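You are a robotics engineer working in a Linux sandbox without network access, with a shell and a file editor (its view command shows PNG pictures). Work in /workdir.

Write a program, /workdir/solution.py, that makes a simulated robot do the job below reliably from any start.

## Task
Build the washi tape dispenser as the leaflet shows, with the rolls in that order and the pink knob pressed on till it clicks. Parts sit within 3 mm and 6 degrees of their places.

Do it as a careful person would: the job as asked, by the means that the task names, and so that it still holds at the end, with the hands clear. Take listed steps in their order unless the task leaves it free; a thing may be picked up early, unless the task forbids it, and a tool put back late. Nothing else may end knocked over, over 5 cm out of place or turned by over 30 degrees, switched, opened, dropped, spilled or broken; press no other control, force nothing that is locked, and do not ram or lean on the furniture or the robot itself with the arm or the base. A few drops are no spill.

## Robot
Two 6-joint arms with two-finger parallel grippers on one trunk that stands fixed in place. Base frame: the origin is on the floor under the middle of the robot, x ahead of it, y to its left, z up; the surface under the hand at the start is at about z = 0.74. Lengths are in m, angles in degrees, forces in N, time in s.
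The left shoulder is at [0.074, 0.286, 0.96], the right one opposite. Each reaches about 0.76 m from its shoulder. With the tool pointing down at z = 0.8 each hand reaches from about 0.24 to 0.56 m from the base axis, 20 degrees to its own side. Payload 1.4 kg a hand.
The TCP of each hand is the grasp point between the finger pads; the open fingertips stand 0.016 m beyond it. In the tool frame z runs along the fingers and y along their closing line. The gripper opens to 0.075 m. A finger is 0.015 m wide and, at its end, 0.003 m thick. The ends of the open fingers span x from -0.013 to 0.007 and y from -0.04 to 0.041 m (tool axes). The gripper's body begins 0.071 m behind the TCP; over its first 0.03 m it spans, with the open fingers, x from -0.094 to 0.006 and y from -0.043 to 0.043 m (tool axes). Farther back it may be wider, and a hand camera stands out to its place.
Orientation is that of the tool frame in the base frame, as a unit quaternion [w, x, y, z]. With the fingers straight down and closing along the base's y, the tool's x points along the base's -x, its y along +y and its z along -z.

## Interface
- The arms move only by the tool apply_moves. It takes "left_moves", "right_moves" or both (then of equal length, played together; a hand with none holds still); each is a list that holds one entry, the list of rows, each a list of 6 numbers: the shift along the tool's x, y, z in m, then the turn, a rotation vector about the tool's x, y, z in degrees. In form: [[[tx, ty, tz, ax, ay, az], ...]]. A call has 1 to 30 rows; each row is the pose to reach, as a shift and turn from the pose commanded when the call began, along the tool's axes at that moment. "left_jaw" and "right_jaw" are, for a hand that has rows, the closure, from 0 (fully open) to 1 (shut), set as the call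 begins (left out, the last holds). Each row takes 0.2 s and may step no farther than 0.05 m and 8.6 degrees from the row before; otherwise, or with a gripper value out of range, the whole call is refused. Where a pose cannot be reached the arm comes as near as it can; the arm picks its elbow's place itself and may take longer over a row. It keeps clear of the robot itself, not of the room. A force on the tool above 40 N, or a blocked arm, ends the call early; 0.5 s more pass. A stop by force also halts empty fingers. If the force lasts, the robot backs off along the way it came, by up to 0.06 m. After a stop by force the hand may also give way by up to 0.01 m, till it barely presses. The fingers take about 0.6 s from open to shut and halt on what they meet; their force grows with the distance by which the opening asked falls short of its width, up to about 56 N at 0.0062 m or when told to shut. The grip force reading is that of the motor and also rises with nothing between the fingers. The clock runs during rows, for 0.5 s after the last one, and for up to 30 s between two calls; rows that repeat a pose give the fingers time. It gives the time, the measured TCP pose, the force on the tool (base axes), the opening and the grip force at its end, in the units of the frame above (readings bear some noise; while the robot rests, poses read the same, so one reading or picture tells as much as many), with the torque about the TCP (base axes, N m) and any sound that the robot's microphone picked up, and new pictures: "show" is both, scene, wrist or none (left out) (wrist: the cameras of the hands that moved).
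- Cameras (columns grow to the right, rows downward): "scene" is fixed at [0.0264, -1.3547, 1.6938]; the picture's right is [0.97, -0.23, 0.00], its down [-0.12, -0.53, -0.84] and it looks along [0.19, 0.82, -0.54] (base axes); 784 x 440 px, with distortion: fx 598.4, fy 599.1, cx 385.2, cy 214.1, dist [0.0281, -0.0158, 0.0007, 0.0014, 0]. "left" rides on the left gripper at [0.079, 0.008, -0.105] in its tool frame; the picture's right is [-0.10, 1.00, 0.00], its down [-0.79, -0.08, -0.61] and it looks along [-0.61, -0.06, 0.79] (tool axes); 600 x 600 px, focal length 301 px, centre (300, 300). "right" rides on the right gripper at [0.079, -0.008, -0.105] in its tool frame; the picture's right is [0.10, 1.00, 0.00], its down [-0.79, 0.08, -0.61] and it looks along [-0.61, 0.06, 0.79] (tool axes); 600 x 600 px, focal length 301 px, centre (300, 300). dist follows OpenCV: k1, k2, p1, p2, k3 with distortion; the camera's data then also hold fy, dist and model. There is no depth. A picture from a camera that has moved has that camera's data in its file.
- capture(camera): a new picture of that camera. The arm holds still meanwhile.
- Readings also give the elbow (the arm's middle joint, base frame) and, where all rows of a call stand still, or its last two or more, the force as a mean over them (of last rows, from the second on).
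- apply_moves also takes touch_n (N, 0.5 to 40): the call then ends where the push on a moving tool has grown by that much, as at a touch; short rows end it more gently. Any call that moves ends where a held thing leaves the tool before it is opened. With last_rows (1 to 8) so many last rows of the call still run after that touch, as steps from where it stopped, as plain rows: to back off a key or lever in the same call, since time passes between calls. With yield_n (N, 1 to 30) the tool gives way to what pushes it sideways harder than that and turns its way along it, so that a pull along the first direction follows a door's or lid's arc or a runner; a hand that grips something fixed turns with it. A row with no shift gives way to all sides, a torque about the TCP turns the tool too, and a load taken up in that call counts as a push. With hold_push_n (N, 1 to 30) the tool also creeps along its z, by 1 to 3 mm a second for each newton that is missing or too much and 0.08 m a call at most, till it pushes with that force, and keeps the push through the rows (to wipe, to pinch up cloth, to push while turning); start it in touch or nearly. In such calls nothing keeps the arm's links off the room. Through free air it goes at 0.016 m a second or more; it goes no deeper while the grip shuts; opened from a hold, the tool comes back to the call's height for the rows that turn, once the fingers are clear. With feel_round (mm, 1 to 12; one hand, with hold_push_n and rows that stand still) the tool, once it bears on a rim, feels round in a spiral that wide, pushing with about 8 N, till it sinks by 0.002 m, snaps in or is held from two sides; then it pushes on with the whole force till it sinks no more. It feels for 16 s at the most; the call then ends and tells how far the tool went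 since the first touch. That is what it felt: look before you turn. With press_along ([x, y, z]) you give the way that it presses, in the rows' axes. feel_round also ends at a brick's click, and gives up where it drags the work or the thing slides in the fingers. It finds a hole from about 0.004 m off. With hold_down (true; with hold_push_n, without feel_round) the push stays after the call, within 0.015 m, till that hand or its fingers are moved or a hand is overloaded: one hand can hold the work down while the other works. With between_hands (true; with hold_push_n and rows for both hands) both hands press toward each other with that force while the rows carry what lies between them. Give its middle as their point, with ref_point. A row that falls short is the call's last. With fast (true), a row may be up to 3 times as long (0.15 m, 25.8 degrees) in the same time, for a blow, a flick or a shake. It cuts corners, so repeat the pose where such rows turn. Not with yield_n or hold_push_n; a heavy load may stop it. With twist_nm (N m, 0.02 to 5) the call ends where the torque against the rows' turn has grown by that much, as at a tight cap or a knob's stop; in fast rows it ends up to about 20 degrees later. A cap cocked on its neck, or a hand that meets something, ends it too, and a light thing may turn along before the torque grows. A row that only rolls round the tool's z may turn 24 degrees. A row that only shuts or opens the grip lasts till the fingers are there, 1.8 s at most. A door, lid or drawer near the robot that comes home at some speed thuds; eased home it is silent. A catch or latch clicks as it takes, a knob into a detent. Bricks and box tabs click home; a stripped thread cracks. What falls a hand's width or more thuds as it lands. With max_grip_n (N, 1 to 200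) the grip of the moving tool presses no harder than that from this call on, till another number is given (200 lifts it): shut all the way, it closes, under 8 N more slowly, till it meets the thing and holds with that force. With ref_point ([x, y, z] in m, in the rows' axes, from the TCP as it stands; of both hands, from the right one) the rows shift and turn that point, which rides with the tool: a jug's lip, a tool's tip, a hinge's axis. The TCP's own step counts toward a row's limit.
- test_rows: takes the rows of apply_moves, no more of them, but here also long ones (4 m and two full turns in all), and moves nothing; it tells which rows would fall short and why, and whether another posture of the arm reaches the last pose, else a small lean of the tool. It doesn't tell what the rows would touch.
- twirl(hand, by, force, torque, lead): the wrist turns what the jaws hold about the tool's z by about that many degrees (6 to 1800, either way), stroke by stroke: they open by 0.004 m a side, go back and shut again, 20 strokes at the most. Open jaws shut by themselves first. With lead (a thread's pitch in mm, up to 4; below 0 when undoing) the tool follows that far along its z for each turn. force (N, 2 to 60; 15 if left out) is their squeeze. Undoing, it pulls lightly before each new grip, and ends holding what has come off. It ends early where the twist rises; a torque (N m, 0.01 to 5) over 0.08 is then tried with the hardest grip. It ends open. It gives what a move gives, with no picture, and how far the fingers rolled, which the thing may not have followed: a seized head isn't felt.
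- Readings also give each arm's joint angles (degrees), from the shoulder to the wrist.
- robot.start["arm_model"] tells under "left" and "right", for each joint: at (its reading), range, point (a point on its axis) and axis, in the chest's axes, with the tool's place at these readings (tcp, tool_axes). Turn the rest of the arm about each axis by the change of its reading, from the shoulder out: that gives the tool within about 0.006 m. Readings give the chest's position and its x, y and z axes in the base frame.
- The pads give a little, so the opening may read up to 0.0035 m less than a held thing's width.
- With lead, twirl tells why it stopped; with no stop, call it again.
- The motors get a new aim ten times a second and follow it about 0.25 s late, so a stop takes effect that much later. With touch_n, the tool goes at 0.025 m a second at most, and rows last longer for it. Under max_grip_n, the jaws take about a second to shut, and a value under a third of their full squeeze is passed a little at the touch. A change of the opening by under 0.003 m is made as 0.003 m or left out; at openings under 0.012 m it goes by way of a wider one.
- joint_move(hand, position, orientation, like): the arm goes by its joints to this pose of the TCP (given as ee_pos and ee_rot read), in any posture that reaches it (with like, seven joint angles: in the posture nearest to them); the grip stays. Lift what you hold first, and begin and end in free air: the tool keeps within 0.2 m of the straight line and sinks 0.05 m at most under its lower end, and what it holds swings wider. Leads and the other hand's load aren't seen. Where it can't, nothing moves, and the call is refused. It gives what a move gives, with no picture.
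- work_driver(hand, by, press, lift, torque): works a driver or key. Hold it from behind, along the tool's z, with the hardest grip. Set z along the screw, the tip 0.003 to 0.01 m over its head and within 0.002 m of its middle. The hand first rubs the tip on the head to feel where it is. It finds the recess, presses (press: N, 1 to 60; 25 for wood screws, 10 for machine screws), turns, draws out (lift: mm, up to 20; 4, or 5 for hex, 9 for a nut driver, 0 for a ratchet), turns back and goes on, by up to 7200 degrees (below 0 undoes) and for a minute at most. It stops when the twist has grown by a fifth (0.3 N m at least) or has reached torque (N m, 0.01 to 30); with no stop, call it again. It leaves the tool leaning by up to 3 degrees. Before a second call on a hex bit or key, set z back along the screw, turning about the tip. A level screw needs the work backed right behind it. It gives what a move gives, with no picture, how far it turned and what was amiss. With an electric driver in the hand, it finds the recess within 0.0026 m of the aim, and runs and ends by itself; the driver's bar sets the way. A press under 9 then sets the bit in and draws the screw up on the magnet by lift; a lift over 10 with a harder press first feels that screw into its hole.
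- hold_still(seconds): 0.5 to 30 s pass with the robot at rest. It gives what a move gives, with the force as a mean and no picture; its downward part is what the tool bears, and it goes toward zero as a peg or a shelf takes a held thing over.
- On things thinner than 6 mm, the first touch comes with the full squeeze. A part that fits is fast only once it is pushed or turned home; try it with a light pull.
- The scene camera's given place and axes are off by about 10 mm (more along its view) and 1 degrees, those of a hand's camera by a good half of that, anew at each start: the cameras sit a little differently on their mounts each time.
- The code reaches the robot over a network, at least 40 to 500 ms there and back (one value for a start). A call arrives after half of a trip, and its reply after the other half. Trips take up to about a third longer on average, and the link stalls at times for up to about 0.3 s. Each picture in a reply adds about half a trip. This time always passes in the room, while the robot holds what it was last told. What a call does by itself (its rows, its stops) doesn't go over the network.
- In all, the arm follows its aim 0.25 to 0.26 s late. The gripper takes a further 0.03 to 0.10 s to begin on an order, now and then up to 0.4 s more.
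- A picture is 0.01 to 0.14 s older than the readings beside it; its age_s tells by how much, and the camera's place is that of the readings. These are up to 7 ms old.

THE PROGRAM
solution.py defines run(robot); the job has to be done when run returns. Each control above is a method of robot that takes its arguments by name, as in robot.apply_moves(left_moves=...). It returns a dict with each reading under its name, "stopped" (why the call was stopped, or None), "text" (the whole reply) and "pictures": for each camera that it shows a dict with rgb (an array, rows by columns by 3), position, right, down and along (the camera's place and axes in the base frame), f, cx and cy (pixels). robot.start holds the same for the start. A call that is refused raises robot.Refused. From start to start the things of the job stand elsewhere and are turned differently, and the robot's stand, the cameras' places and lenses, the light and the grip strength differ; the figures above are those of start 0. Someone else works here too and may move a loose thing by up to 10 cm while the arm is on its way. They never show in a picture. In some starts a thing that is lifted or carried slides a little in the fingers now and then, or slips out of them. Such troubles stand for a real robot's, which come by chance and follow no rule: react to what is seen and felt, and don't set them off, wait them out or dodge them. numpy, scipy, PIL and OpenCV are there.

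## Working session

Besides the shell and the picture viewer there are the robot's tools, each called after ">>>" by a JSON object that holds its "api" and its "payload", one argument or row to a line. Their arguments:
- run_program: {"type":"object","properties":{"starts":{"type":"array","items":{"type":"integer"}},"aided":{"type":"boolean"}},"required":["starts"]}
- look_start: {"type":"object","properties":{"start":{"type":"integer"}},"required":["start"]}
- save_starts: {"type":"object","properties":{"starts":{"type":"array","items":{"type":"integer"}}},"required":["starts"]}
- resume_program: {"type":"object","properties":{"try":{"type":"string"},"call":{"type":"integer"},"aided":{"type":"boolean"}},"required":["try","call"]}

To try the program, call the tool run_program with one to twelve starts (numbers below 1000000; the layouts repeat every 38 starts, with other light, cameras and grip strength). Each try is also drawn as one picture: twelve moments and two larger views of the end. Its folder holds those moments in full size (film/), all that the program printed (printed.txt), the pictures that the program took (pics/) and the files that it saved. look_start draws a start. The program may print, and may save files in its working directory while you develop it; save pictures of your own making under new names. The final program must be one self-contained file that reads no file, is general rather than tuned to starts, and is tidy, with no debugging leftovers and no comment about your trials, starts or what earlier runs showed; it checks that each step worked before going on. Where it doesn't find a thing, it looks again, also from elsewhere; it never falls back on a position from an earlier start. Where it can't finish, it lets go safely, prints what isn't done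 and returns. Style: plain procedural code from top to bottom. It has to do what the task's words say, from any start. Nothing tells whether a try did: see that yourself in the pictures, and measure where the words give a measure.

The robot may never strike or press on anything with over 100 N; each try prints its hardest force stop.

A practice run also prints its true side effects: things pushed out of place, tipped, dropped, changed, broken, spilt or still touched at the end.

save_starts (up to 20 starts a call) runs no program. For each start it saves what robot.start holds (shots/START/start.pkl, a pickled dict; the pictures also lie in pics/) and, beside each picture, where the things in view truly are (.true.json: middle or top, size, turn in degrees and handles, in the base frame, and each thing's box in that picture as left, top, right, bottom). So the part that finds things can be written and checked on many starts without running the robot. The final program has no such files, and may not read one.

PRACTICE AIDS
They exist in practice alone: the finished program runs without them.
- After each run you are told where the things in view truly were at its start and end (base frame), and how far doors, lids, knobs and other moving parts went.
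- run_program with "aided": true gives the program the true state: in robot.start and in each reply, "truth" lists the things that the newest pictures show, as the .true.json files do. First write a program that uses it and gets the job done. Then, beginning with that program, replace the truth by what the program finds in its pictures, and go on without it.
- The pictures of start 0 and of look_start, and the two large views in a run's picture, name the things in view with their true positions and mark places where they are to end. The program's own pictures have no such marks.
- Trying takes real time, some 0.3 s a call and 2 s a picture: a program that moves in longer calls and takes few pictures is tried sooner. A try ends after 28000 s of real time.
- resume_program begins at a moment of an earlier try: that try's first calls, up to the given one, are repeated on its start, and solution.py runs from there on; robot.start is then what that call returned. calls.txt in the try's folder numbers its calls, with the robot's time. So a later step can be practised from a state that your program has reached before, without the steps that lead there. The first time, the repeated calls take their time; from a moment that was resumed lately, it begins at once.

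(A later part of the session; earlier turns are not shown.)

View /workdir/v/m.jpg

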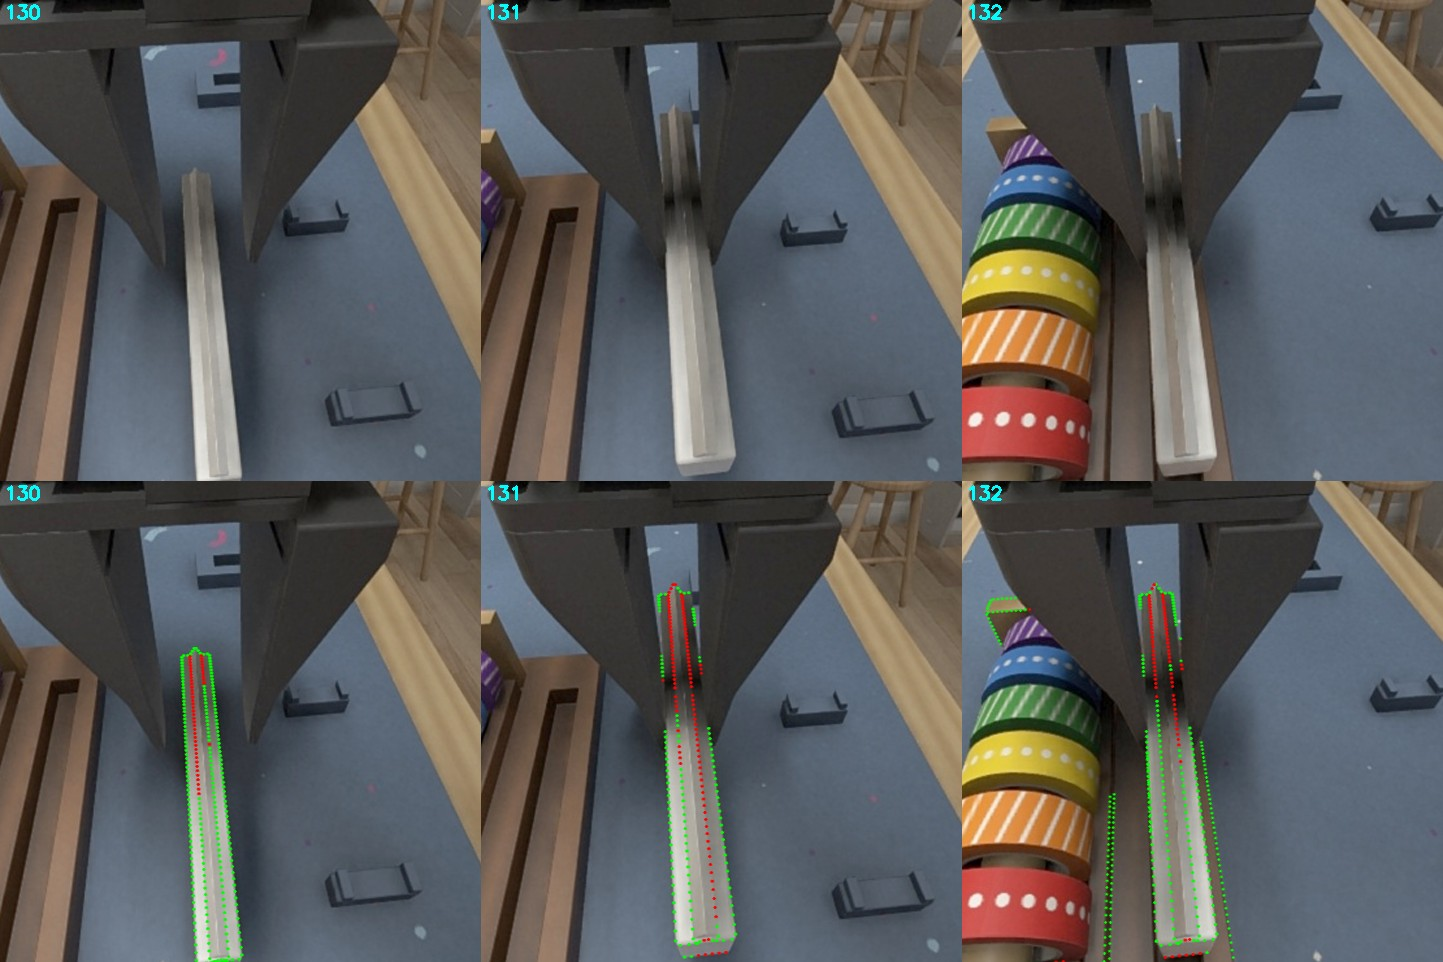

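```bash
cd /workdir && python3 show.py 031_start4 3 1.3 100:130,130,500,560 101r:130,130,500,560 110r:130,130,500,560; cp v/m.jpg v/m1.jpg;  python3 show.py 031_start29 3 1.3 102:130,130,500,560 103r:130,130,500,560 109r:130,130,500,560; python3 -c "
import cv2,numpy as np
cv2.imwrite('v/m.jpg',np.vstack([cv2.imread('v/m1.jpg'),cv2.imread('v/m.jpg')]))"; grep "plan bar" runs/031_start{4,29}/log.txt
```

```text
runs/031_start4/log.txt:[396 762s 586r] plan bar right 20 0.1 1.61 None
runs/031_start29/log.txt:[42 77s 63r] plan bar left 0 inf 6.98 [ 520.    -60.    811.     41.77 -100.84 -100.84]
runs/031_start29/log.txt:[365 703s 567r] plan bar left 19 0.03 6.99 [460. 255. 760.   0.   0. 150.]
runs/031_start29/log.txt:[378 729s 584r] plan bar right 38 0.05 4.1 None
```

View /workdir/v/m.jpg

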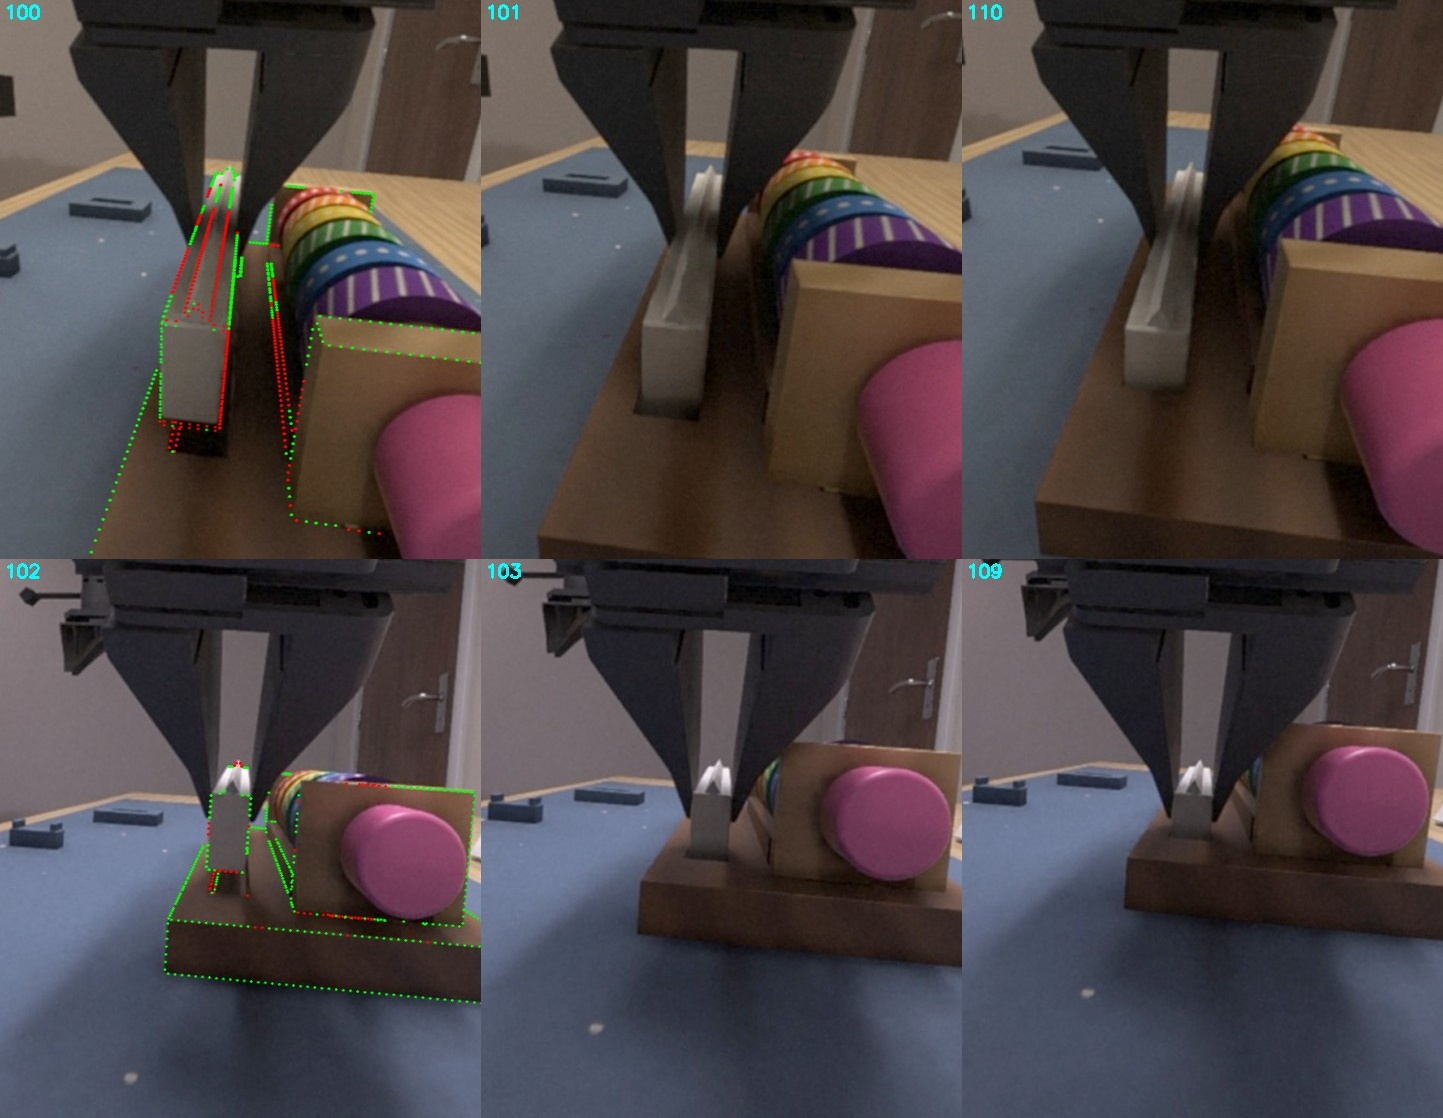

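```bash
cd /workdir && for r in 2 4 29; do echo == $r; grep -B4 "FAILED" runs/031_start$r/log.txt | cut -c1-150; done; grep " down " runs/031_start{2,6}/log.txt | grep -v "set down" | cut -c1-120
```

```text
== 2
[74 150s 116r] STATE 74
[74 150s 116r] plan right cheek right 3 0.12 0.18 None
[78 159s 120r] VIEW 29 right
[78 159s 120r] measure right cheek 0.12 1.0 0.03 [-0.79  4.11  4.12] [-0.99  1.51 -0.64]
[78 159s 120r] FAILED the right cheek is not where it was
--
[226 491s 373r] set down [-0.35 -0.96 10.95 -0.92  0.23  0.19]
[228 493s 375r] plan green left 9 0.02 0.05 None
[231 499s 378r] VIEW 68 left
[231 499s 378r] measure green 0.2 1.0 0.03 [-0.61 -0.01 -0.61] [-0.61  3.45  0.13]
[231 499s 378r] FAILED the green is not where it was
--
[254 550s 414r] plan green right 9 0.04 0.12 None
[258 560s 419r] still moving [-0.08 -0.02  0.42 -0.27  0.15  0.36]
[259 561s 420r] VIEW 74 right
[259 561s 420r] measure green 0.46 1.0 0.4 [-0.27 -0.55 -1.92] [-1.38 -0.82 -0.64]
[259 561s 420r] FAILED the green is not where it was
--
[296 633s 475r] set down [ 1.25  0.67 10.76 -0.87  0.79  0.57]
[298 635s 477r] plan blue left 9 0.03 0.06 None
[301 641s 480r] VIEW 85 left
[301 641s 480r] measure blue 0.21 1.0 0.15 [ 2.4   0.01 -6.4 ] [-2.36  0.45  0.01]
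[301 641s 480r] FAILED the blue is not where it was
--
[353 754s 561r] set down [-0.59 -1.69 11.11 -1.42  0.27  0.38]
[355 757s 562r] plan purple left 9 0.03 1.35 None
[358 762s 565r] VIEW 98 left
[358 762s 565r] measure purple 0.19 1.0 0.08 [ 0.83 -0.04 -3.92] [-1.61  3.12 -0.34]
[358 762s 565r] FAILED the purple is not where it was
== 4
[149 294s 217r] plan yellow right 0 2.91 3.6 [475.    0.  768.5   0.    0.   90. ]
[154 308s 222r] still moving [ 0.03  0.63 -1.21  0.7  -0.14 -0.09]
[155 309s 223r] VIEW 44 right
[155 309s 223r] measure yellow 0.96 1.0 0.99 [ 0.04 -0.08 -2.54] [ 0.6  -0.28  3.04]
[155 309s 223r] FAILED out of reach
--
[190 381s 270r] plan green left 0 1.68 3.58 [475.    0.  768.5   0.    0.   90. ]
[194 393s 276r] still moving [ 0.04 -0.14  0.44 -0.46 -0.08  0.08]
[195 394s 276r] VIEW 52 left
[195 394s 276r] measure green 0.0 1.0 0.0 [-0.  0. -0.] [0. 0. 0.]
[195 394s 276r] FAILED the green is not where it was
--
[348 670s 497r] STATE 348
[348 670s 498r] plan knob right 6 1.65 1.68 None
[352 681s 504r] VIEW 92 right
[352 681s 504r] measure knob 0.55 1.0 0.86 [-0.98 -3.22  4.74] [17.61 -0.05  2.33]
[352 681s 504r] FAILED the knob has moved
[356 686s 508r] plan knob right 7 0.96 1.75 None
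[359 693s 511r] VIEW 93 right
[359 693s 511r] measure knob 0.91 1.0 0.91 [ 1.79  2.44 -4.07] [-17.15   0.87   4.42]
[359 693s 511r] FAILED the knob has moved
== 29
[107 209s 151r] VIEW 32 left
[107 209s 151r] measure red 0.56 1.0 0.75 [-0.08  6.98 -6.78] [-4.79 -2.29 -0.54]
[109 212s 153r] VIEW 33 left
[109 212s 153r] measure red 0.43 1.0 0.75 [-2.03  4.61 -7.82] [-0.62  2.8   1.19]
[109 212s 153r] FAILED the red is not where it was
runs/031_start2/log.txt:[63 132s 100r] down left cheek 0.0 [ 2.16 -0.77  9.88] [-1.9  0.1  4.7]
runs/031_start2/log.txt:[71 147s 113r] down left cheek 0.0 [ 0.48  0.04 -0.91] [-2.1  0.6 -0.5]
runs/031_start2/log.txt:[116 259s 206r] down right cheek 0.0 [ 0.92 -0.25 -0.27] [-2.5  0.9 -0.1]
runs/031_start2/log.txt:[149 329s 255r] down red 0.0 [-0.02  0.19 -0.23] [-0.7  0.4  2.6]
runs/031_start2/log.txt:[182 400s 306r] down orange 0.0 [-1.13  0.79 -0.26] [ 0.3 -0.1  1.6]
runs/031_start2/log.txt:[212 462s 352r] down yellow 0.0 [0.66 0.69 0.18] [-0.2 -0.6  1.9]
runs/031_start2/log.txt:[282 604s 453r] down green 0.0 [-0.83  0.33  0.31] [-1.   0.3  1.5]
runs/031_start2/log.txt:[339 726s 541r] down blue 0.0 [ 0.16 -0.21  1.55] [-1.  -0.3  1.7]
runs/031_start2/log.txt:[394 837s 620r] down purple 0.0 [0.64 0.8  5.29] [-0.8  0.7  2.7]
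runs/031_start2/log.txt:[403 855s 640r] down purple 0.0 [-1.46  0.82  4.87] [-0.5  0.3  3.2]
runs/031_start2/log.txt:[411 872s 660r] down purple 0.5 [-0.5   0.62  3.1 ] [0.3 0.  4.1]
runs/031_start2/log.txt:[491 1018s 841r] down bar 0.0 [ 0.25 -0.28 -0.61] [-1.7  0.9  0.7]
runs/031_start6/log.txt:[58 121s 96r] down left cheek 0.0 [ 0.05  0.43 -1.24] [-1.3  0.9  1.8]
runs/031_start6/log.txt:[75 150s 120r] down right cheek 0.0 [ 1.85 -0.25 10.4 ] [-1.9 -0.7  4.7]
runs/031_start6/log.txt:[83 164s 134r] down right cheek 0.0 [ 0.19 -0.43 -0.86] [-1.3 -0.7  0.8]
runs/031_start6/log.txt:[113 227s 188r] down red 0.0 [0.66 0.34 0.79] [-0.2 -0.1  2.8]
runs/031_start6/log.txt:[143 287s 234r] down orange 0.0 [-0.21  0.29  2.2 ] [-1.9 -0.1  2.7]
runs/031_start6/log.txt:[177 358s 286r] down yellow 0.0 [ 0.4  -0.86  1.65] [-2.6  2.3  3. ]
runs/031_start6/log.txt:[207 418s 331r] down green 0.0 [-2.44 -0.5  -0.3 ] [-1.2 -0.7  1.9]
runs/031_start6/log.txt:[236 475s 375r] down blue 0.0 [ 0.17 -2.61 11.3 ] [-0.3 -0.2  8.4]
runs/031_start6/log.txt:[244 492s 396r] down blue 0.0 [-0.07 -0.21 -0.71] [0.2 0.3 2.4]
runs/031_start6/log.txt:[275 556s 448r] down purple 0.0 [-0.45  0.44 -0.  ] [-1.1 -1.1  2.4]
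```

```bash
cd /workdir && sed -n 54,100p runs/031_start2/log.txt | grep -v "^.*measure\(.*\)xxx" | cut -c1-170; grep -n "set down\|plan \(green\|blue\|purple\)" runs/031_start2/log.txt | cut -c1-150; python3 show.py 031_start2 3 0.8 29 67 68 74 85 98
```

```text
[47 87s 53r] leaflet [185. -80.  -6.   0.   0.  -2.]
[47 87s 65r] measure dowel 0.95 1.0 0.99 [ 0.82 -0.    0.2 ] [-0.95  0.23 -0.47]
[47 87s 65r] spot dowel [296.05  77.21 766.53]
[47 87s 66r] measure left cheek 0.83 1.0 0.98 [0.96 0.09 0.05] [ 0.63 -1.31 -0.56]
[47 87s 66r] measure left cheek 0.83 1.0 0.98 [ 0.09 -0.1  -0.26] [ 0.82  0.92 -2.19]
[47 87s 66r] measure left cheek 0.9 1.0 0.98 [ 0.96 -0.06  0.02] [-0.93 -0.49 -0.51]
[47 87s 66r] spot left cheek [322.74 -94.25 779.49]
[47 87s 67r] measure right cheek 0.83 1.0 0.98 [0.96 0.09 0.05] [ 0.63 -1.31 -0.56]
[47 87s 67r] measure right cheek 0.83 1.0 0.98 [ 0.09 -0.1  -0.26] [ 0.82  0.92 -2.19]
[47 87s 68r] measure right cheek 0.89 0.64 0.99 [ 0.87 -0.01  0.02] [-0.95 -0.51 -0.53]
[47 87s 68r] spot right cheek [322.72 -94.27 779.47]
[47 87s 69r] measure bar 0.99 1.0 1.0 [ 0.25 -0.62  0.16] [-2.43 -2.12 -1.12]
[47 87s 69r] spot bar [357.09  76.78 758.88]
[47 87s 69r] measure knob 1.0 1.0 1.0 [-0.17 -0.    7.43] [-0.56 -0.01 -0.16]
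[47 87s 69r] spot knob [ 554.38 -218.32  754.59]
[47 87s 69r] measure red 0.97 1.0 0.87 [ 0.09 -0.16 -2.96] [-3.74 -0.16 -0.17]
[47 87s 69r] spot red [545.4  -63.66 753.33]
[47 87s 69r] measure orange 0.85 1.0 0.91 [ 0.25 -0.47 -3.74] [ 0.71 -0.09  0.06]
[47 87s 69r] measure orange 0.95 1.0 0.96 [ 0.11 -9.54  1.03] [0.49 0.91 5.42]
[47 87s 69r] spot orange [240.44 301.92 752.98]
[47 87s 70r] measure yellow 0.91 1.0 0.93 [0.25 0.04 0.  ] [-0.77 -0.35 -0.04]
[47 87s 70r] spot yellow [414.8  -81.58 753.46]
[47 87s 70r] measure green 0.99 1.0 0.93 [ 0.41 -0.02 -2.73] [-0.63 -1.9   0.01]
[47 87s 70r] spot green [449.85 444.64 753.51]
[47 87s 70r] measure blue 0.99 1.0 0.9 [ 0.17 -0.11 -0.75] [-2.93  0.68 -0.18]
[47 87s 70r] spot blue [562.45 202.76 753.32]
[47 87s 70r] measure purple 0.98 1.0 0.86 [ 0.23 -0.19 -0.02] [-3.01 -0.95 -0.01]
[47 87s 70r] spot purple [527.9  403.11 753.49]
[47 87s 70r] STATE 47
[47 87s 70r] plan left cheek left 3 0.62 0.13 None
[51 109s 78r] VIEW 20 left
[51 109s 78r] measure left cheek 0.87 0.46 0.99 [-0.8   0.22  0.11] [5.63 0.75 0.14]
[53 111s 79r] VIEW 21 left
[53 111s 79r] measure left cheek 0.58 0.48 0.99 [ 1.35 -0.19 -0.12] [-0.42  0.4  -0.01]
[54 112s 80r] at grasp [-0.22  1.23  0.28 -0.01  0.25 -0.04]
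[55 114s 82r] width 9.2 10.0
[58 122s 90r] VIEW 22 left
[58 122s 90r] grip left cheek 0.95 [ 2.46  0.16 -2.2   1.78 -0.49 -1.07]
[61 127s 94r] VIEW 23 left
[61 127s 94r] base 0.97 [ 0.74  1.38 -0.04  0.18 -0.2   0.1 ]
[61 127s 94r] grip left cheek 0.83 [ 0.59 -0.03 -0.83  0.95  0.15 -0.32]
[61 127s 94r] grip wide left cheek 0.77 [ 1.92 -0.   -2.52  0.82  0.72 -0.31]
[63 132s 100r] VIEW 24 left
[63 132s 100r] base 0.97 [-0.44 -0.34 -0.95 -0.07  0.21 -0.1 ]
[63 132s 100r] down left cheek 0.0 [ 2.16 -0.77  9.88] [-1.9  0.1  4.7]
[66 138s 104r] VIEW 25 left
[66 138s 104r] grip left cheek 0.91 [-0.2   0.04  0.11 -0.86 -0.28  0.49]
634:[130 288s 225r] set down [-0.25 -0.54  0.3   0.01  0.3   0.1 ]
664:[164 361s 276r] set down [ 0.46 -1.53  3.47 -0.39 -0.2  -0.16]
692:[195 426s 324r] set down [-2.26  0.72  0.38  0.21  0.27 -0.13]
713:[215 466s 357r] plan green left 7 0.49 3.54 [355.  270.  768.5   0.    0.    0. ]
720:[226 491s 373r] set down [-0.35 -0.96 10.95 -0.92  0.23  0.19]
721:[228 493s 375r] plan green left 9 0.02 0.05 None
753:[240 515s 389r] plan green left 0 0.49 3.89 [ 340.  -255.   768.5    0.     0.    60. ]
761:[252 547s 412r] set down [ 0.71 -1.44  6.01 -0.6  -0.11 -0.18]
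762:[254 550s 414r] plan green right 9 0.04 0.12 None
786:[268 577s 429r] plan green right 9 0.75 0.12 None
806:[285 607s 458r] plan blue left 7 0.7 3.55 [310.  270.  768.5   0.    0.    0. ]
813:[296 633s 475r] set down [ 1.25  0.67 10.76 -0.87  0.79  0.57]
814:[298 635s 477r] plan blue left 9 0.03 0.06 None
846:[310 656s 491r] plan blue right 7 0.39 3.47 [ 385.  -255.   768.5    0.     0.     0. ]
854:[324 697s 519r] set down [-1.61 -0.06 -1.44  0.06  0.34 -0.12]
855:[326 700s 521r] plan blue right 9 0.02 0.1 None
875:[342 729s 547r] plan purple left 7 0.49 4.84 [310.  270.  768.5   0.    0.    0. ]
882:[353 754s 561r] set down [-0.59 -1.69 11.11 -1.42  0.27  0.38]
883:[355 757s 562r] plan purple left 9 0.03 1.35 None
917:[367 778s 577r] plan purple left 0 0.46 5.34 [ 295.  -270.   768.5    0.     0.    30. ]
925:[378 805s 592r] set down [ 0.99 -1.33  4.31 -0.55 -0.12 -0.3 ]
926:[380 807s 594r] plan purple right 9 0.03 1.61 None
```

View /workdir/v/m.jpg

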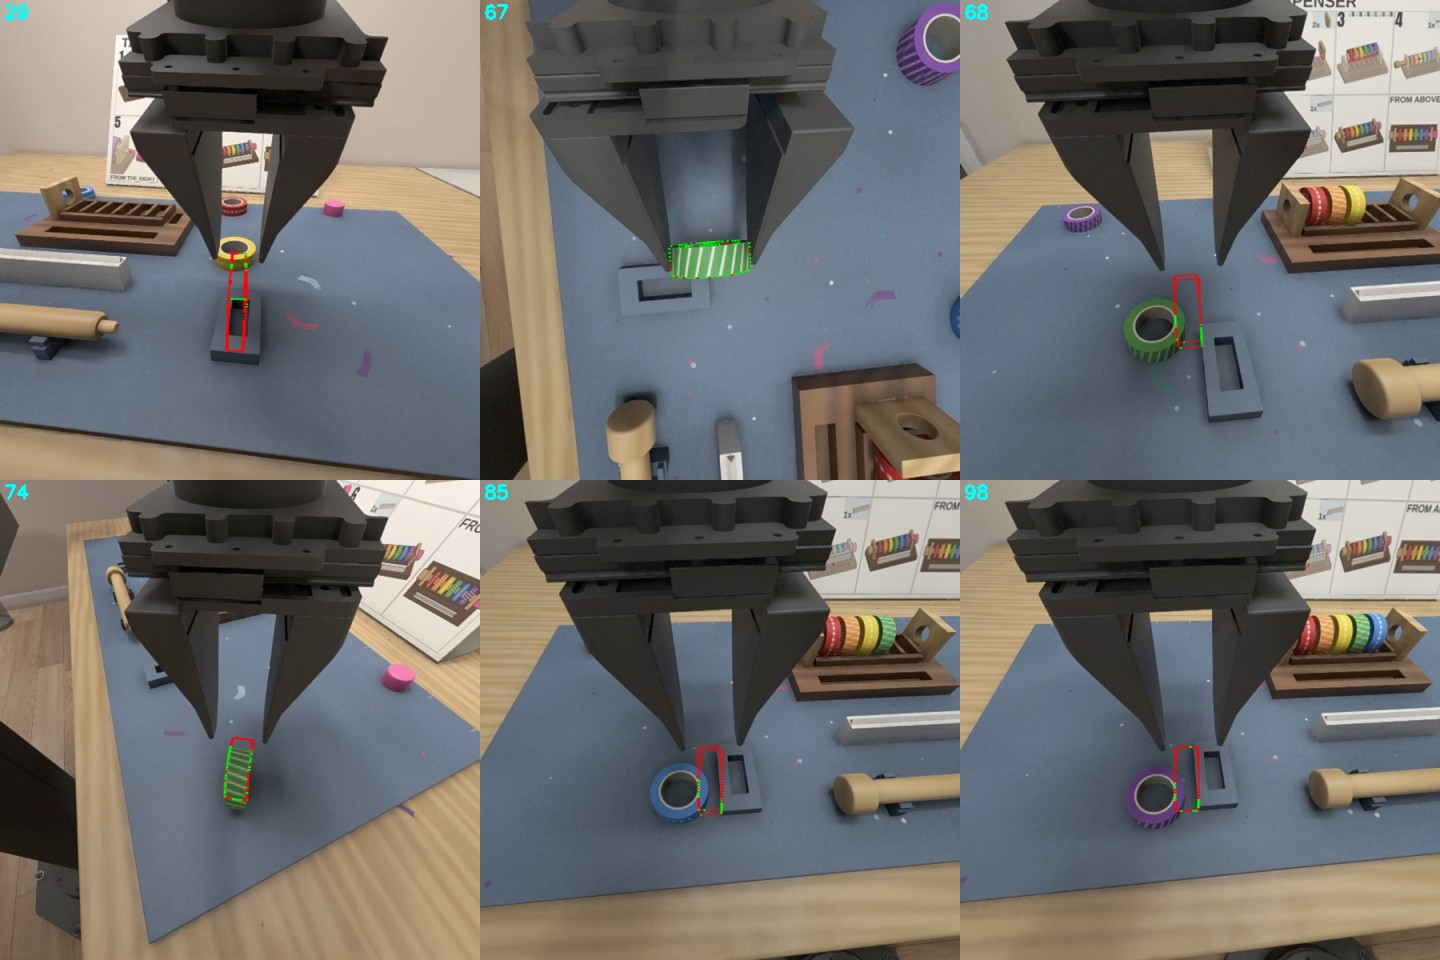

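```bash
cd /workdir && python3 show.py 031_start4 3 1.3 92:130,130,500,560 93:130,130,500,560 52:130,130,500,560; cp v/m.jpg v/m1.jpg;  python3 show.py 031_start29 3 1.3 32:130,130,500,560 33r:130,130,500,560 33:130,130,500,560; python3 -c "
import cv2,numpy as np
cv2.imwrite('v/m.jpg',np.vstack([cv2.imread('v/m1.jpg'),cv2.imread('v/m.jpg')]))"; grep "spot" runs/031_start4/log.txt; sed -n '/\[149 /,/\[170 /p' runs/031_start4/log.txt | cut -c1-150
```

```text
[40 78s 52r] spot dowel [411.63 -75.03 766.72]
[40 78s 54r] spot left cheek [ 437.97 -245.97  779.76]
[40 78s 56r] spot right cheek [440.25  94.93 779.65]
[40 78s 58r] spot bar [ 368.6  -325.68  760.12]
[40 78s 58r] spot knob [365.62 -86.03 749.04]
[40 78s 58r] spot red [ 511.96 -349.32  753.28]
[40 78s 58r] spot orange [409.57 251.48 753.67]
[40 78s 58r] spot yellow [ 631.8  -404.83  753.55]
[40 78s 58r] spot green [636.97 281.   753.31]
[40 78s 59r] spot blue [673.59 -67.51 753.16]
[40 78s 59r] spot purple [369.75 130.5  753.6 ]
[149 294s 215r] VIEW 43 left
[149 294s 215r] base 0.91 [ 0.01 -0.1   0.81 -0.    0.07  0.15]
[149 294s 215r] measure orange 0.87 1.0 0.62 [ 0.15  0.   -1.09] [ 0.28 -0.13 -0.2 ]
[149 294s 215r] seated orange 0.87 [ 0.28 -0.13 -0.2   0.14  0.   -1.09]
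[149 294s 215r] STATE 149
[149 294s 217r] plan yellow right 0 2.91 3.6 [475.    0.  768.5   0.    0.   90. ]
[154 308s 222r] still moving [ 0.03  0.63 -1.21  0.7  -0.14 -0.09]
[155 309s 223r] VIEW 44 right
[155 309s 223r] measure yellow 0.96 1.0 0.99 [ 0.04 -0.08 -2.54] [ 0.6  -0.28  3.04]
[155 309s 223r] FAILED out of reach
[158 312s 226r] plan yellow right 0 1.91 3.6 [475.    0.  768.5   0.    0.   90. ]
[162 326s 231r] VIEW 45 right
[162 326s 231r] measure yellow 1.0 1.0 1.0 [-1.09 -0.03 -0.01] [-3.13 -0.63 -0.21]
[165 329s 233r] at grasp [-1.01 -1.22  0.83  0.09 -0.   -0.2 ]
[166 332s 235r] width 44.0 45.0
[171 346s 243r] VIEW 46 right
[171 346s 243r] grip yellow 0.46 [-1.1   0.09  0.81 -0.17 -1.35 -0.12]
[171 346s 243r] grip wide yellow 0.44 [-2.1  -0.51  3.99 -0.31 -9.08 -0.22]
[172 348s 244r] set down [ 0.41 -0.01  0.76 -0.   -0.1  -0.07]
[174 350s 246r] plan yellow right 9 0.1 0.06 None
[177 356s 249r] VIEW 47 right
[177 356s 249r] measure yellow 0.99 1.0 0.49 [0.   0.56 0.06] [ 0.62  2.36 -0.26]
[178 357s 249r] at grasp [ 0.63  1.16  0.11 -0.2   0.28  0.29]
[179 360s 250r] width 14.7 15.0
[182 367s 256r] VIEW 48 right
[182 367s 256r] grip yellow 0.9 [-2.27 -0.   -0.33  0.29  0.01 -0.06]
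[182 367s 256r] grip wide yellow 0.96 [-2.57 -0.06 -0.06 -0.4   0.2  -0.35]
[185 372s 260r] VIEW 49 right
[185 372s 260r] base 0.87 [ 0.45 -1.81  0.66  0.07  0.12 -0.17]
[185 372s 260r] grip yellow 0.91 [-0.4  -0.14  0.59 -0.58  0.01 -0.13]
[187 377s 265r] VIEW 50 right
[187 377s 265r] base 0.87 [-0.36  0.42 -0.67  0.   -0.01  0.05]
[187 377s 265r] down yellow 0.0 [-0.08  0.77 -0.4 ] [-0.9 -0.3  2. ]
[190 381s 268r] VIEW 51 right
[190 381s 268r] base 0.92 [ 0.1   0.09  0.62  0.03  0.07 -0.02]
[190 381s 268r] measure yellow 0.95 0.99 0.62 [-2.74  0.09  0.69] [ 0.08 -0.18 -0.67]
[190 381s 268r] seated yellow 0.95 [ 0.08 -0.17 -0.67 -2.74  0.05  0.7 ]
[190 381s 268r] STATE 190
[190 381s 270r] plan green left 0 1.68 3.58 [475.    0.  768.5   0.    0.   90. ]
[194 393s 276r] still moving [ 0.04 -0.14  0.44 -0.46 -0.08  0.08]
[195 394s 276r] VIEW 52 left
[195 394s 276r] measure green 0.0 1.0 0.0 [-0.  0. -0.] [0. 0. 0.]
[195 394s 276r] FAILED the green is not where it was
[202 404s 280r] VIEW 53 left
[204 407s 282r] VIEW 54 left
[206 411s 284r] VIEW 55 left
[206 411s 284r] measure green 0.03 1.0 0.0 [-0.62 -0.7  -0.01] [-1.17  2.14 -0.89]
[206 411s 284r] measure green 0.08 1.0 0.0 [ 0.45 -4.08 -0.03] [-1.72  3.84  2.79]
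[206 411s 284r] measure green 0.0 1.0 0.0 [-0.4   0.23  0.  ] [ 0.06  0.84 -0.46]
[206 411s 284r] measure green 0.03 1.0 0.0 [-0.62 -0.7  -0.01] [-1.17  2.14 -0.89]
[206 411s 284r] measure green 0.02 1.0 0.0 [-0.01  0.02  0.  ] [0.09 0.1  0.02]
[206 411s 284r] measure green 0.01 1.0 0.0 [-0.02  0.01  0.  ] [0.01 0.04 0.04]
[206 411s 284r] measure green 0.0 1.0 0.0 [-0.04 -0.04  0.  ] [-0.21  0.21 -0.32]
[206 411s 284r] measure green 0.0 0.0 0.0 [-0. -0.  0.] [0. 0. 0.]
[206 411s 284r] measure green 0.0 0.0 0.0 [-0. -0.  0.] [0. 0. 0.]
[206 411s 284r] measure green 0.0 0.17 0.0 [-0. -0.  0.] [0. 0. 0.]
[206 411s 284r] measure green 0.0 0.0 0.0 [-0. -0.  0.] [0. 0. 0.]
[206 411s 284r] measure green 0.0 0.0 0.0 [-0. -0.  0.] [0. 0. 0.]
[206 411s 284r] measure green 0.0 0.0 0.0 [-0. -0.  0.] [0. 0. 0.]
[206 411s 284r] measure green 0.0 0.17 0.0 [-0. -0.  0.] [0. 0. 0.]
[206 411s 284r] agreed green 0 0.0 [636.97 281.   753.31 -90.03   2.52  -2.32]
[206 411s 284r] agreed green 0 0.0 [591.65 -87.52 785.89   0.03  -0.25  -0.82]
[206 411s 284r] measure green 0.98 1.0 0.93 [0.23 0.1  3.11] [-1.32  0.46  0.11]
[206 411s 284r] measure green 0.97 1.0 0.94 [ 0.09  0.03 -0.02] [-0.25  0.09  0.57]
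[206 411s 284r] measure green 0.94 1.0 0.91 [ 0.06  0.03 -0.03] [ 0.52 -0.29  0.04]
[206 411s 284r] measure green 0.96 1.0 0.87 [-0.28  0.18  0.01] [-0.31 -0.17 -0.34]
[206 411s 284r] measure green 0.97 1.0 0.94 [ 0.22 -0.2  -0.02] [-0.2   0.45  0.3 ]
[206 411s 284r] measure green 0.97 1.0 0.94 [ 0. -0. -0.] [-0.  0.  0.]
[206 411s 284r] measure green 0.94 1.0 0.91 [ 0.05  0.02 -0.  ] [ 0.52 -0.29  0.04]
[206 411s 284r] measure green 0.95 1.0 0.87 [-0.16  0.15  0.  ] [ 0.18 -0.37 -0.21]
[206 411s 284r] agreed green 1 0.96 [555.17 262.55 754.18 -89.66  -2.29   2.5 ]
[206 411s 286r] plan green left 0 1.34 3.58 [475.    0.  768.5   0.    0.   90. ]
[209 420s 290r] VIEW 56 left
[209 420s 290r] measure green 0.99 1.0 1.0 [ 0.09  0.1  -0.  ] [-1.58 -0.18  0.07]
[212 424s 291r] at grasp [-0.61 -0.1   1.54  0.15 -0.04  0.05]
[213 426s 293r] width 44.0 45.0
[217 436s 299r] VIEW 57 left
[217 436s 299r] grip green 0.74 [ 0.53 -0.45 -0.8  -0.06 -1.49 -0.04]
[217 436s 299r] grip wide green 0.63 [-0.79  0.48  2.39  0.11 -6.49  0.08]
[218 437s 300r] set down [-0.02 -1.82  0.78 -0.19 -0.24  0.12]
[220 439s 302r] plan green right 9 0.1 0.05 None
[224 450s 306r] VIEW 58 right
[224 450s 306r] measure green 0.75 1.0 0.39 [-0.04 -1.3  -0.24] [ 0.33 -1.94  0.56]
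[227 454s 308r] at grasp [ 0.54  0.38 -0.18  0.04  0.12  0.15]
[228 456s 309r] width 14.5 15.0
[231 463s 315r] VIEW 59 right
[231 463s 315r] grip green 0.77 [ 0.21 -0.17  0.37 -0.99  0.    0.59]
[231 463s 315r] grip wide green 0.97 [-8.02 -0.22  4.61 -1.01 -0.08  0.55]
[234 469s 319r] VIEW 60 right
[234 469s 319r] base 0.91 [ 0.14 -0.53 -0.31 -0.02 -0.02 -0.03]
[234 469s 319r] grip green 1.0 [-0.38  0.08  0.37 -0.05  0.    0.06]
[236 474s 324r] VIEW 61 right
[236 474s 324r] base 0.89 [-0.21  0.34 -0.33 -0.    0.04  0.14]
[236 474s 324r] down green 0.0 [ 0.54  0.09 -0.44] [-0.6 -0.8  1.5]
[239 477s 326r] VIEW 62 right
[239 477s 326r] base 0.94 [ 0.32 -0.11  0.74  0.06 -0.23 -0.06]
[239 477s 326r] measure green 0.84 1.0 0.51 [-2.79 -0.    0.22] [ 0.07 -0.58  0.13]
[239 477s 326r] seated green 0.84 [ 0.07 -0.58  0.13 -2.79 -0.04  0.24]
[239 477s 326r] STATE 239
[239 477s 328r] plan blue right 0 0.67 3.59 [475.    0.  768.5   0.    0.   90. ]
[242 486s 332r] VIEW 63 right
[242 486s 332r] measure blue 1.0 1.0 1.0 [-0.47 -0.19 -0.02] [-3.09  0.39  1.63]
[245 489s 333r] at grasp [-0.39  0.21 -0.21  0.06 -0.26  0.01]
[246 492s 335r] width 44.0 45.0
[250 501s 341r] VIEW 64 right
[250 501s 341r] grip blue 0.5 [ 0.29  0.09  0.11 -0.08 -1.87 -0.06]
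[250 501s 341r] grip wide blue 0.49 [-0.32  0.17  0.74 -0.02 -1.96 -0.01]
[251 503s 342r] set down [ 1.17  0.54  1.13  0.28 -0.3  -0.17]
[253 505s 344r] plan blue right 9 0.1 0.05 None
[256 512s 347r] VIEW 65 right
[256 512s 347r] measure blue 0.67 1.0 0.77 [-0.06  2.22 -0.29] [-1.96  3.92 -0.42]
[259 515s 349r] at grasp [ 1.36  1.59  0.76 -0.26  0.26 -0.01]
[260 518s 351r] width 14.7 15.0
[263 524s 359r] VIEW 66 right
[263 524s 359r] grip blue 0.92 [ 0.33  0.32 -0.55  0.49  0.01 -1.56]
[266 530s 364r] VIEW 67 right
[266 530s 364r] base 0.91 [-0.13 -0.39 -0.81 -0.01 -0.08  0.13]
[266 530s 364r] grip blue 0.88 [-0.13  0.1   0.19  0.55 -0.09 -0.66]
[266 530s 364r] grip wide blue 0.85 [ 0.65 -0.12 -2.17  0.3  -0.63 -0.05]
[268 535s 371r] VIEW 68 right
[268 535s 371r] base 0.88 [-0.07  0.21 -0.33  0.02 -0.11  0.07]
[268 535s 371r] down blue 0.0 [ 0.57 -0.13 -0.73] [-0.7 -0.5  2.1]
[271 538s 373r] VIEW 69 right
[271 538s 373r] base 0.91 [ 0.42 -0.38  0.88  0.05  0.1  -0.05]
[271 538s 373r] measure blue 0.81 1.0 0.83 [ 1.25 -0.01 -0.29] [-0.48  0.34 -0.28]
[271 538s 373r] seated blue 0.81 [-0.48  0.34 -0.28  1.25  0.   -0.31]
[271 538s 373r] STATE 271
[271 538s 375r] plan purple left 0 0.5 6.08 [475.    0.  768.5   0.    0.   90. ]
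[275 550s 382r] VIEW 70 left
[275 550s 382r] measure purple 1.0 1.0 1.0 [ 0.13  0.37 -0.  ] [0.68 0.87 0.86]
[276 551s 382r] at grasp [ 0.18  0.39 -0.78 -0.34  0.1   0.06]
[277 554s 385r] width 44.0 45.0
[281 563s 392r] VIEW 71 left
[281 563s 392r] grip purple 0.59 [-0.77  0.56  1.18 -0.03 -1.98 -0.02]
[281 563s 392r] grip wide purple 0.64 [-4.68  0.19  4.08  0.03 -1.3   0.02]
[282 564s 393r] set down [ 0.46  0.36 -1.    0.01 -0.14  0.14]
[284 567s 396r] plan purple right 9 0.1 2.55 None
[288 579s 402r] VIEW 72 right
[288 579s 402r] measure purple 0.77 1.0 0.5 [-0.04 -1.22  0.09] [ 0.51 -0.26  0.07]
[291 582s 403r] at grasp [-1.26 -0.94 -0.91  0.13 -0.04 -0.1 ]
[292 585s 406r] width 14.7 15.0
[295 591s 413r] VIEW 73 right
[295 591s 413r] grip purple 0.61 [-1.29 -0.08  1.02  0.06 -0.01  0.02]
[295 591s 413r] grip wide purple 0.94 [-4.81 -0.18  0.52 -0.76 -0.97  0.27]
[298 597s 420r] VIEW 74 right
[298 597s 420r] base 0.85 [-0.21 -0.02 -0.73 -0.15 -0.42 -0.04]
[298 597s 420r] grip purple 0.7 [0.04 0.01 0.06 0.03 0.02 0.14]
[298 597s 420r] grip wide purple 0.88 [ 2.22 -0.   -3.16 -0.04  1.07 -0.07]
[300 602s 427r] VIEW 75 right
[300 602s 427r] base 0.84 [ 0.36  0.06 -0.41  0.01 -0.03  0.06]
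[300 602s 427r] down purple 0.0 [-1.51  0.1   2.58] [-1.7 -0.4  2.9]
[303 606s 431r] VIEW 76 right
[303 606s 431r] base 0.86 [-0.38  0.35  0.92 -0.06  0.17 -0.1 ]
[303 606s 431r] measure purple 0.79 1.0 0.46 [-1.65  0.07  1.33] [ 0.13 -0.26 -0.63]
[303 606s 431r] seated purple 0.79 [ 0.13 -0.26 -0.63 -1.63  0.04  1.35]
[303 606s 431r] STATE 303
[303 606s 431r] plan dowel left 2 0.12 1.9 None
[307 615s 435r] VIEW 77 left
[307 615s 435r] measure dowel 0.93 1.0 0.99 [ 0.1  -0.01 -0.19] [ 1.82 -1.77 -0.2 ]
[310 618s 436r] at grasp [-0.4  -0.3  -0.89 -0.13  0.1  -0.15]
[311 620s 438r] width 27.5 28.6
[314 628s 446r] still moving [ 0.05  0.08  0.1  -0.41 -0.05  0.12]
[315 629s 447r] VIEW 78 left
[315 629s 447r] grip dowel 0.81 [ 0.05 -0.36 -1.23  0.31  0.26  0.34]
[315 629s 447r] grip wide dowel 0.79 [ 0.51 -0.34 -2.03  0.31  0.34  0.35]
[317 632s 449r] VIEW 79 left
[317 632s 450r] base 0.77 [-1.78  0.76 -3.73  0.35  0.37  0.03]
[317 632s 450r] base wide 0.77 [-3.05  1.04 -3.86  0.43  0.51 -0.84]
[317 632s 450r] grip dowel 0.81 [ 0.5  -0.02 -0.99  0.    0.19  0.  ]
[317 632s 450r] grip wide dowel 0.76 [ 1.34  0.02 -2.46  0.01  0.35  0.01]
[320 636s 452r] VIEW 80 left
[320 636s 452r] base 0.88 [-0.73 -0.02 -0.25  0.22  0.27 -0.61]
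[320 636s 452r] grip dowel 0.82 [ 0.51 -0.   -0.9  -0.    0.04 -0.  ]
[320 636s 453r] grip wide dowel 0.82 [ 1.13  0.03 -1.96  0.    0.14  0.  ]
[320 636s 453r] dowel at 0.16 [ -5.75 161.85   0.54   0.46   0.31   0.65] [ 0.9  1.1 -0.7]
[322 638s 456r] VIEW 81 left
[322 638s 456r] base 0.8 [-1.1   0.71  1.   -0.19 -0.08 -0.25]
[322 638s 456r] dowel at 0.14 [ -1.71 155.97  -6.55   2.32   1.07   0.92] [-1.7  3.8  0.4]
[325 642s 460r] VIEW 82 left
[325 642s 460r] base 0.92 [-0.07  0.04 -0.4  -0.04  0.32 -0.02]
[325 642s 460r] dowel at 0.14 [ -1.73 145.55  -1.38   0.87  -0.12   0.23] [ 0.1 -0.4 -1.1]
[328 646s 465r] VIEW 83 left
[328 646s 465r] base 0.92 [ 0.46  0.44 -0.07  0.02  0.08  0.39]
[328 646s 465r] dowel at 0.14 [ -0.94 143.17  -2.1    0.04   0.08  -0.24] [-0.2  1.2  0.7]
[330 649s 468r] VIEW 84 left
[330 649s 468r] base 0.98 [ 0.17 -2.78  0.22 -0.05  0.19  0.13]
[330 649s 468r] dowel at 0.11 [  0.1  114.24  -1.54   0.26  -0.18   0.06] [ 0.  -0.4 -0.9]
[333 652s 472r] VIEW 85 left
[333 652s 472r] base 0.98 [ 0.89 -0.5   0.21 -0.01  0.07  0.6 ]
[333 652s 472r] dowel at 0.11 [ -1.18 111.62  -1.7   -0.14  -0.03  -0.11] [-0.3 -0.3  0.1]
[335 655s 475r] VIEW 86 left
[335 655s 476r] base 1.0 [ 0.64  0.75  0.51  0.04 -0.51 -0.1 ]
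[335 655s 476r] dowel at 0.08 [-1.74 82.25 -0.78  0.38  0.63  0.22] [-1.3  0.2  0.2]
[337 657s 479r] VIEW 87 left
[337 657s 480r] base 0.98 [ 0.79  0.08  0.14 -0.02 -0.18  0.51]
[337 657s 480r] dowel at 0.05 [-1.73 50.79 -0.26 -0.1   0.34 -0.19] [-1.2  0.   0.1]
[339 660s 483r] VIEW 88 left
[339 660s 483r] base 0.97 [-0.32 -0.3   0.67 -0.42  0.05 -0.27]
[339 660s 483r] dowel at 0.02 [-1.41 23.73 -0.4   0.62  0.22 -0.14] [-0.7  0.8 -0.4]
[341 662s 487r] VIEW 89 left
[341 662s 487r] base 0.91 [ 0.26  0.73  0.09  0.1   0.   -0.14]
[341 662s 487r] dowel at 0.01 [-0.21 11.08 -0.81  0.33 -0.07  0.17] [0.3 0.7 0.9]
[343 664s 490r] VIEW 90 left
[343 664s 490r] base 0.9 [-0.83 -0.06 -0.52  0.38  0.24 -0.54]
[343 664s 490r] dowel at -0.0 [ 0.95  2.72 -1.74  0.82 -0.36  0.7 ] [-1.5  0.8 -0.2]
[346 668s 495r] VIEW 91 left
[346 668s 495r] base 0.92 [-0.22  0.11  0.23 -0.04  0.11 -0.14]
[346 668s 495r] dowel at -0.0 [ 0.62  1.79 -1.4   0.46 -0.13  0.33] [-1.9  1.3  1.5]
[348 670s 497r] STATE 348
[348 670s 498r] plan knob right 6 1.65 1.68 None
[352 681s 504r] VIEW 92 right
[352 681s 504r] measure knob 0.55 1.0 0.86 [-0.98 -3.22  4.74] [17.61 -0.05  2.33]
[352 681s 504r] FAILED the knob has moved
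[356 686s 508r] plan knob right 7 0.96 1.75 None
[359 693s 511r] VIEW 93 right
[359 693s 511r] measure knob 0.91 1.0 0.91 [ 1.79  2.44 -4.07] [-17.15   0.87   4.42]
[359 693s 511r] FAILED the knob has moved
[363 697s 515r] plan knob right 6 0.98 1.68 None
[366 702s 517r] VIEW 94 right
[366 702s 517r] measure knob 0.88 1.0 0.89 [ 0.22 -0.07  0.03] [-0.36 -0.28  0.6 ]
[367 704s 518r] at grasp [ 0.93  0.82 -0.15  0.01 -0.14  0.33]
[368 706s 520r] width 27.5 28.5
[371 715s 527r] VIEW 95 right
[371 715s 527r] grip knob 0.86 [ 0.61  0.09 -1.52 -0.79  1.48  0.79]
[371 715s 527r] grip wide knob 0.88 [ 1.05 -0.01 -2.19 -0.76  1.62  0.76]
[376 724s 534r] VIEW 96 left
[376 724s 534r] base 0.93 [ 1.27  1.7   0.63 -0.28 -0.13  0.33]
[376 724s 534r] measure dowel 0.69 0.35 0.96 [ 0.52 -0.   -0.01] [-0.04  5.2   0.74]
[383 732s 544r] VIEW 97 right
[383 732s 544r] base 0.92 [-1.53 -2.58  0.82  0.16 -0.06  0.12]
[383 732s 544r] grip knob 0.86 [ 0.13 -0.09  0.   -0.14 -0.23  0.17]
[383 732s 544r] grip wide knob 0.81 [ 0.1  -0.06  0.04 -0.11 -0.29  0.13]
[386 743s 560r] peck 0 [ 0.11 -0.68  0.73] 0.2
[387 746s 564r] push 8 [-0.54  0.64  0.5 ] [0.1 8.9 2.4] [ 1.4 -7.8  0.5]
[388 748s 567r] push 12 [-1.42  2.53  0.64] [-1.4 12.9  1.9] [  1.3 -11.9  -0.2]
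[389 750s 570r] push 16 [-1.87  4.5   0.42] [ 0.8 16.9  2.6] [ -0.5 -14.9   0.3]
[390 752s 574r] TEXT left ['heard: snap']
[390 752s 574r] TEXT right ['heard: snap']
[396 762s 585r] STATE 396
[396 762s 586r] plan bar right 20 0.1 1.61 None
[400 773s 591r] VIEW 98 right
[400 773s 591r] measure bar 0.63 1.0 0.98 [1.81 2.96 0.02] [-0.11 -0.68  1.81]
[401 775s 592r] at grasp [ 1.19  0.17 -0.77  0.18  0.03  0.  ]
[402 777s 594r] width 13.0 14.0
[405 784s 599r] VIEW 99 right
[405 784s 599r] grip bar 0.49 [-1.12 -0.53 -0.88 -0.78  1.07  0.25]
[405 784s 599r] grip wide bar 0.62 [-1.92 -0.6  -0.64 -0.91  1.31  0.41]
[408 788s 602r] VIEW 100 right
[408 788s 602r] base 0.66 [ 0.49  1.89  0.3  -0.27  0.36  0.01]
[408 788s 603r] base wide 0.66 [ 0.49  1.9   0.3  -0.27  0.36  0.01]
[408 788s 603r] grip bar 0.44 [ 0.9   0.12 -0.63  0.22  0.05 -0.34]
[408 788s 603r] grip wide bar 0.46 [ 1.58  0.15 -0.56  0.28 -0.4  -0.42]
[410 793s 609r] VIEW 101 right
[410 793s 609r] base 0.64 [ 0.86 -0.45  0.79  0.87 -0.53 -0.53]
[410 793s 609r] base wide 0.64 [ 0.87 -0.45  0.85  0.91 -0.54 -0.53]
[410 793s 609r] down bar 0.0 [-0.15  2.8   8.4 ] [-1.1 -0.7  3.6]
[413 798s 616r] VIEW 102 right
[413 798s 616r] grip bar 0.61 [-0.01  0.11  0.12  0.08 -0.1  -0.16]
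[413 798s 616r] grip wide bar 0.62 [-0.01  0.11  0.13  0.09 -0.11 -0.17]
[416 802s 619r] VIEW 103 right
[416 802s 619r] base 0.63 [-0.67  0.24 -0.74 -0.82  0.52  0.48]
[416 802s 619r] base wide 0.63 [-0.68  0.24 -0.75 -0.82  0.52  0.49]
[416 802s 619r] grip bar 0.43 [ 0.98  0.12 -0.43  0.26 -0.13 -0.34]
[416 802s 620r] grip wide bar 0.41 [ 4.7   0.2   3.89  0.03 -4.8  -0.24]
[418 808s 626r] VIEW 104 right
[418 808s 626r] base 0.66 [ 0.48  0.26  0.72  0.97 -0.47 -0.37]
[418 808s 626r] base wide 0.67 [ 0.48  0.25  0.72  0.97 -0.48 -0.37]
[418 808s 626r] down bar 0.0 [-0.31  2.32  8.32] [ 0.1 -1.   3. ]
[421 813s 632r] VIEW 105 right
[421 813s 632r] grip bar 0.51 [-0.06  0.15  0.53 -0.05 -1.58 -0.16]
[421 813s 632r] grip wide bar 0.61 [-0.09  0.15  0.62  0.05 -1.67 -0.17]
[424 817s 635r] still moving [ 0.03  0.21 -0.45  0.47 -0.06  0.2 ]
[425 818s 636r] VIEW 106 right
[425 818s 636r] base 0.6 [-0.28 -0.15 -0.43 -0.92  0.37  0.15]
[425 818s 637r] base wide 0.54 [-0.31  0.35 -0.87 -0.86 -0.3   0.05]
[425 818s 637r] grip bar 0.46 [ 0.29  0.02  0.01  0.1  -0.05 -0.17]
[425 818s 637r] grip wide bar 0.46 [ 1.07  0.05 -0.24  0.2  -0.29 -0.28]
[427 823s 643r] VIEW 107 right
[427 823s 643r] base 0.68 [ 0.42 -0.33  0.29  0.75 -0.37 -0.21]
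[427 823s 643r] base wide 0.68 [ 0.5  -0.35  0.46  0.83 -0.4  -0.25]
[427 823s 643r] down bar 0.5 [-0.12  3.58  8.13] [-2.9 -1.2  3. ]
[430 828s 649r] VIEW 108 right
[430 828s 649r] grip bar 0.66 [-0.12  0.06  0.69  0.07 -0.6  -0.12]
[430 828s 649r] grip wide bar 0.66 [-0.15  0.06  0.79  0.08 -0.65 -0.12]
[433 832s 652r] VIEW 109 right
[433 832s 652r] base 0.56 [ 0.05  0.04 -0.88 -0.8  -0.09  0.18]
[433 832s 652r] base wide 0.56 [ 0.02  0.03 -0.92 -0.83 -0.06  0.2 ]
[433 832s 652r] grip bar 0.45 [ 0.05  0.01 -0.07 -0.24  0.11 -0.  ]
[433 832s 652r] grip wide bar 0.45 [ 0.95  0.03 -0.43  0.15 -0.19 -0.22]
[435 838s 659r] VIEW 110 right
[435 838s 659r] base 0.65 [-0.38  0.64  1.23  0.84  0.14 -0.04]
[435 838s 660r] base wide 0.66 [-0.34  0.63  1.32  0.89  0.12 -0.07]
[435 838s 660r] down bar -0.5 [-0.36  0.37 -0.7 ] [-1.   0.   1.7]
[438 841s 664r] VIEW 111 right
[438 841s 664r] base 0.79 [ 0.1  -0.26 -0.69 -0.77  0.09  0.26]
[438 841s 664r] measure bar 0.73 1.0 0.7 [-0.17 -0.73  0.06] [-0.18 -0.99  1.03]
[438 841s 664r] seated bar 0.73 [-0.17 -0.99  1.03 -0.16 -0.73  0.06]
[438 841s 664r] STATE 438
```

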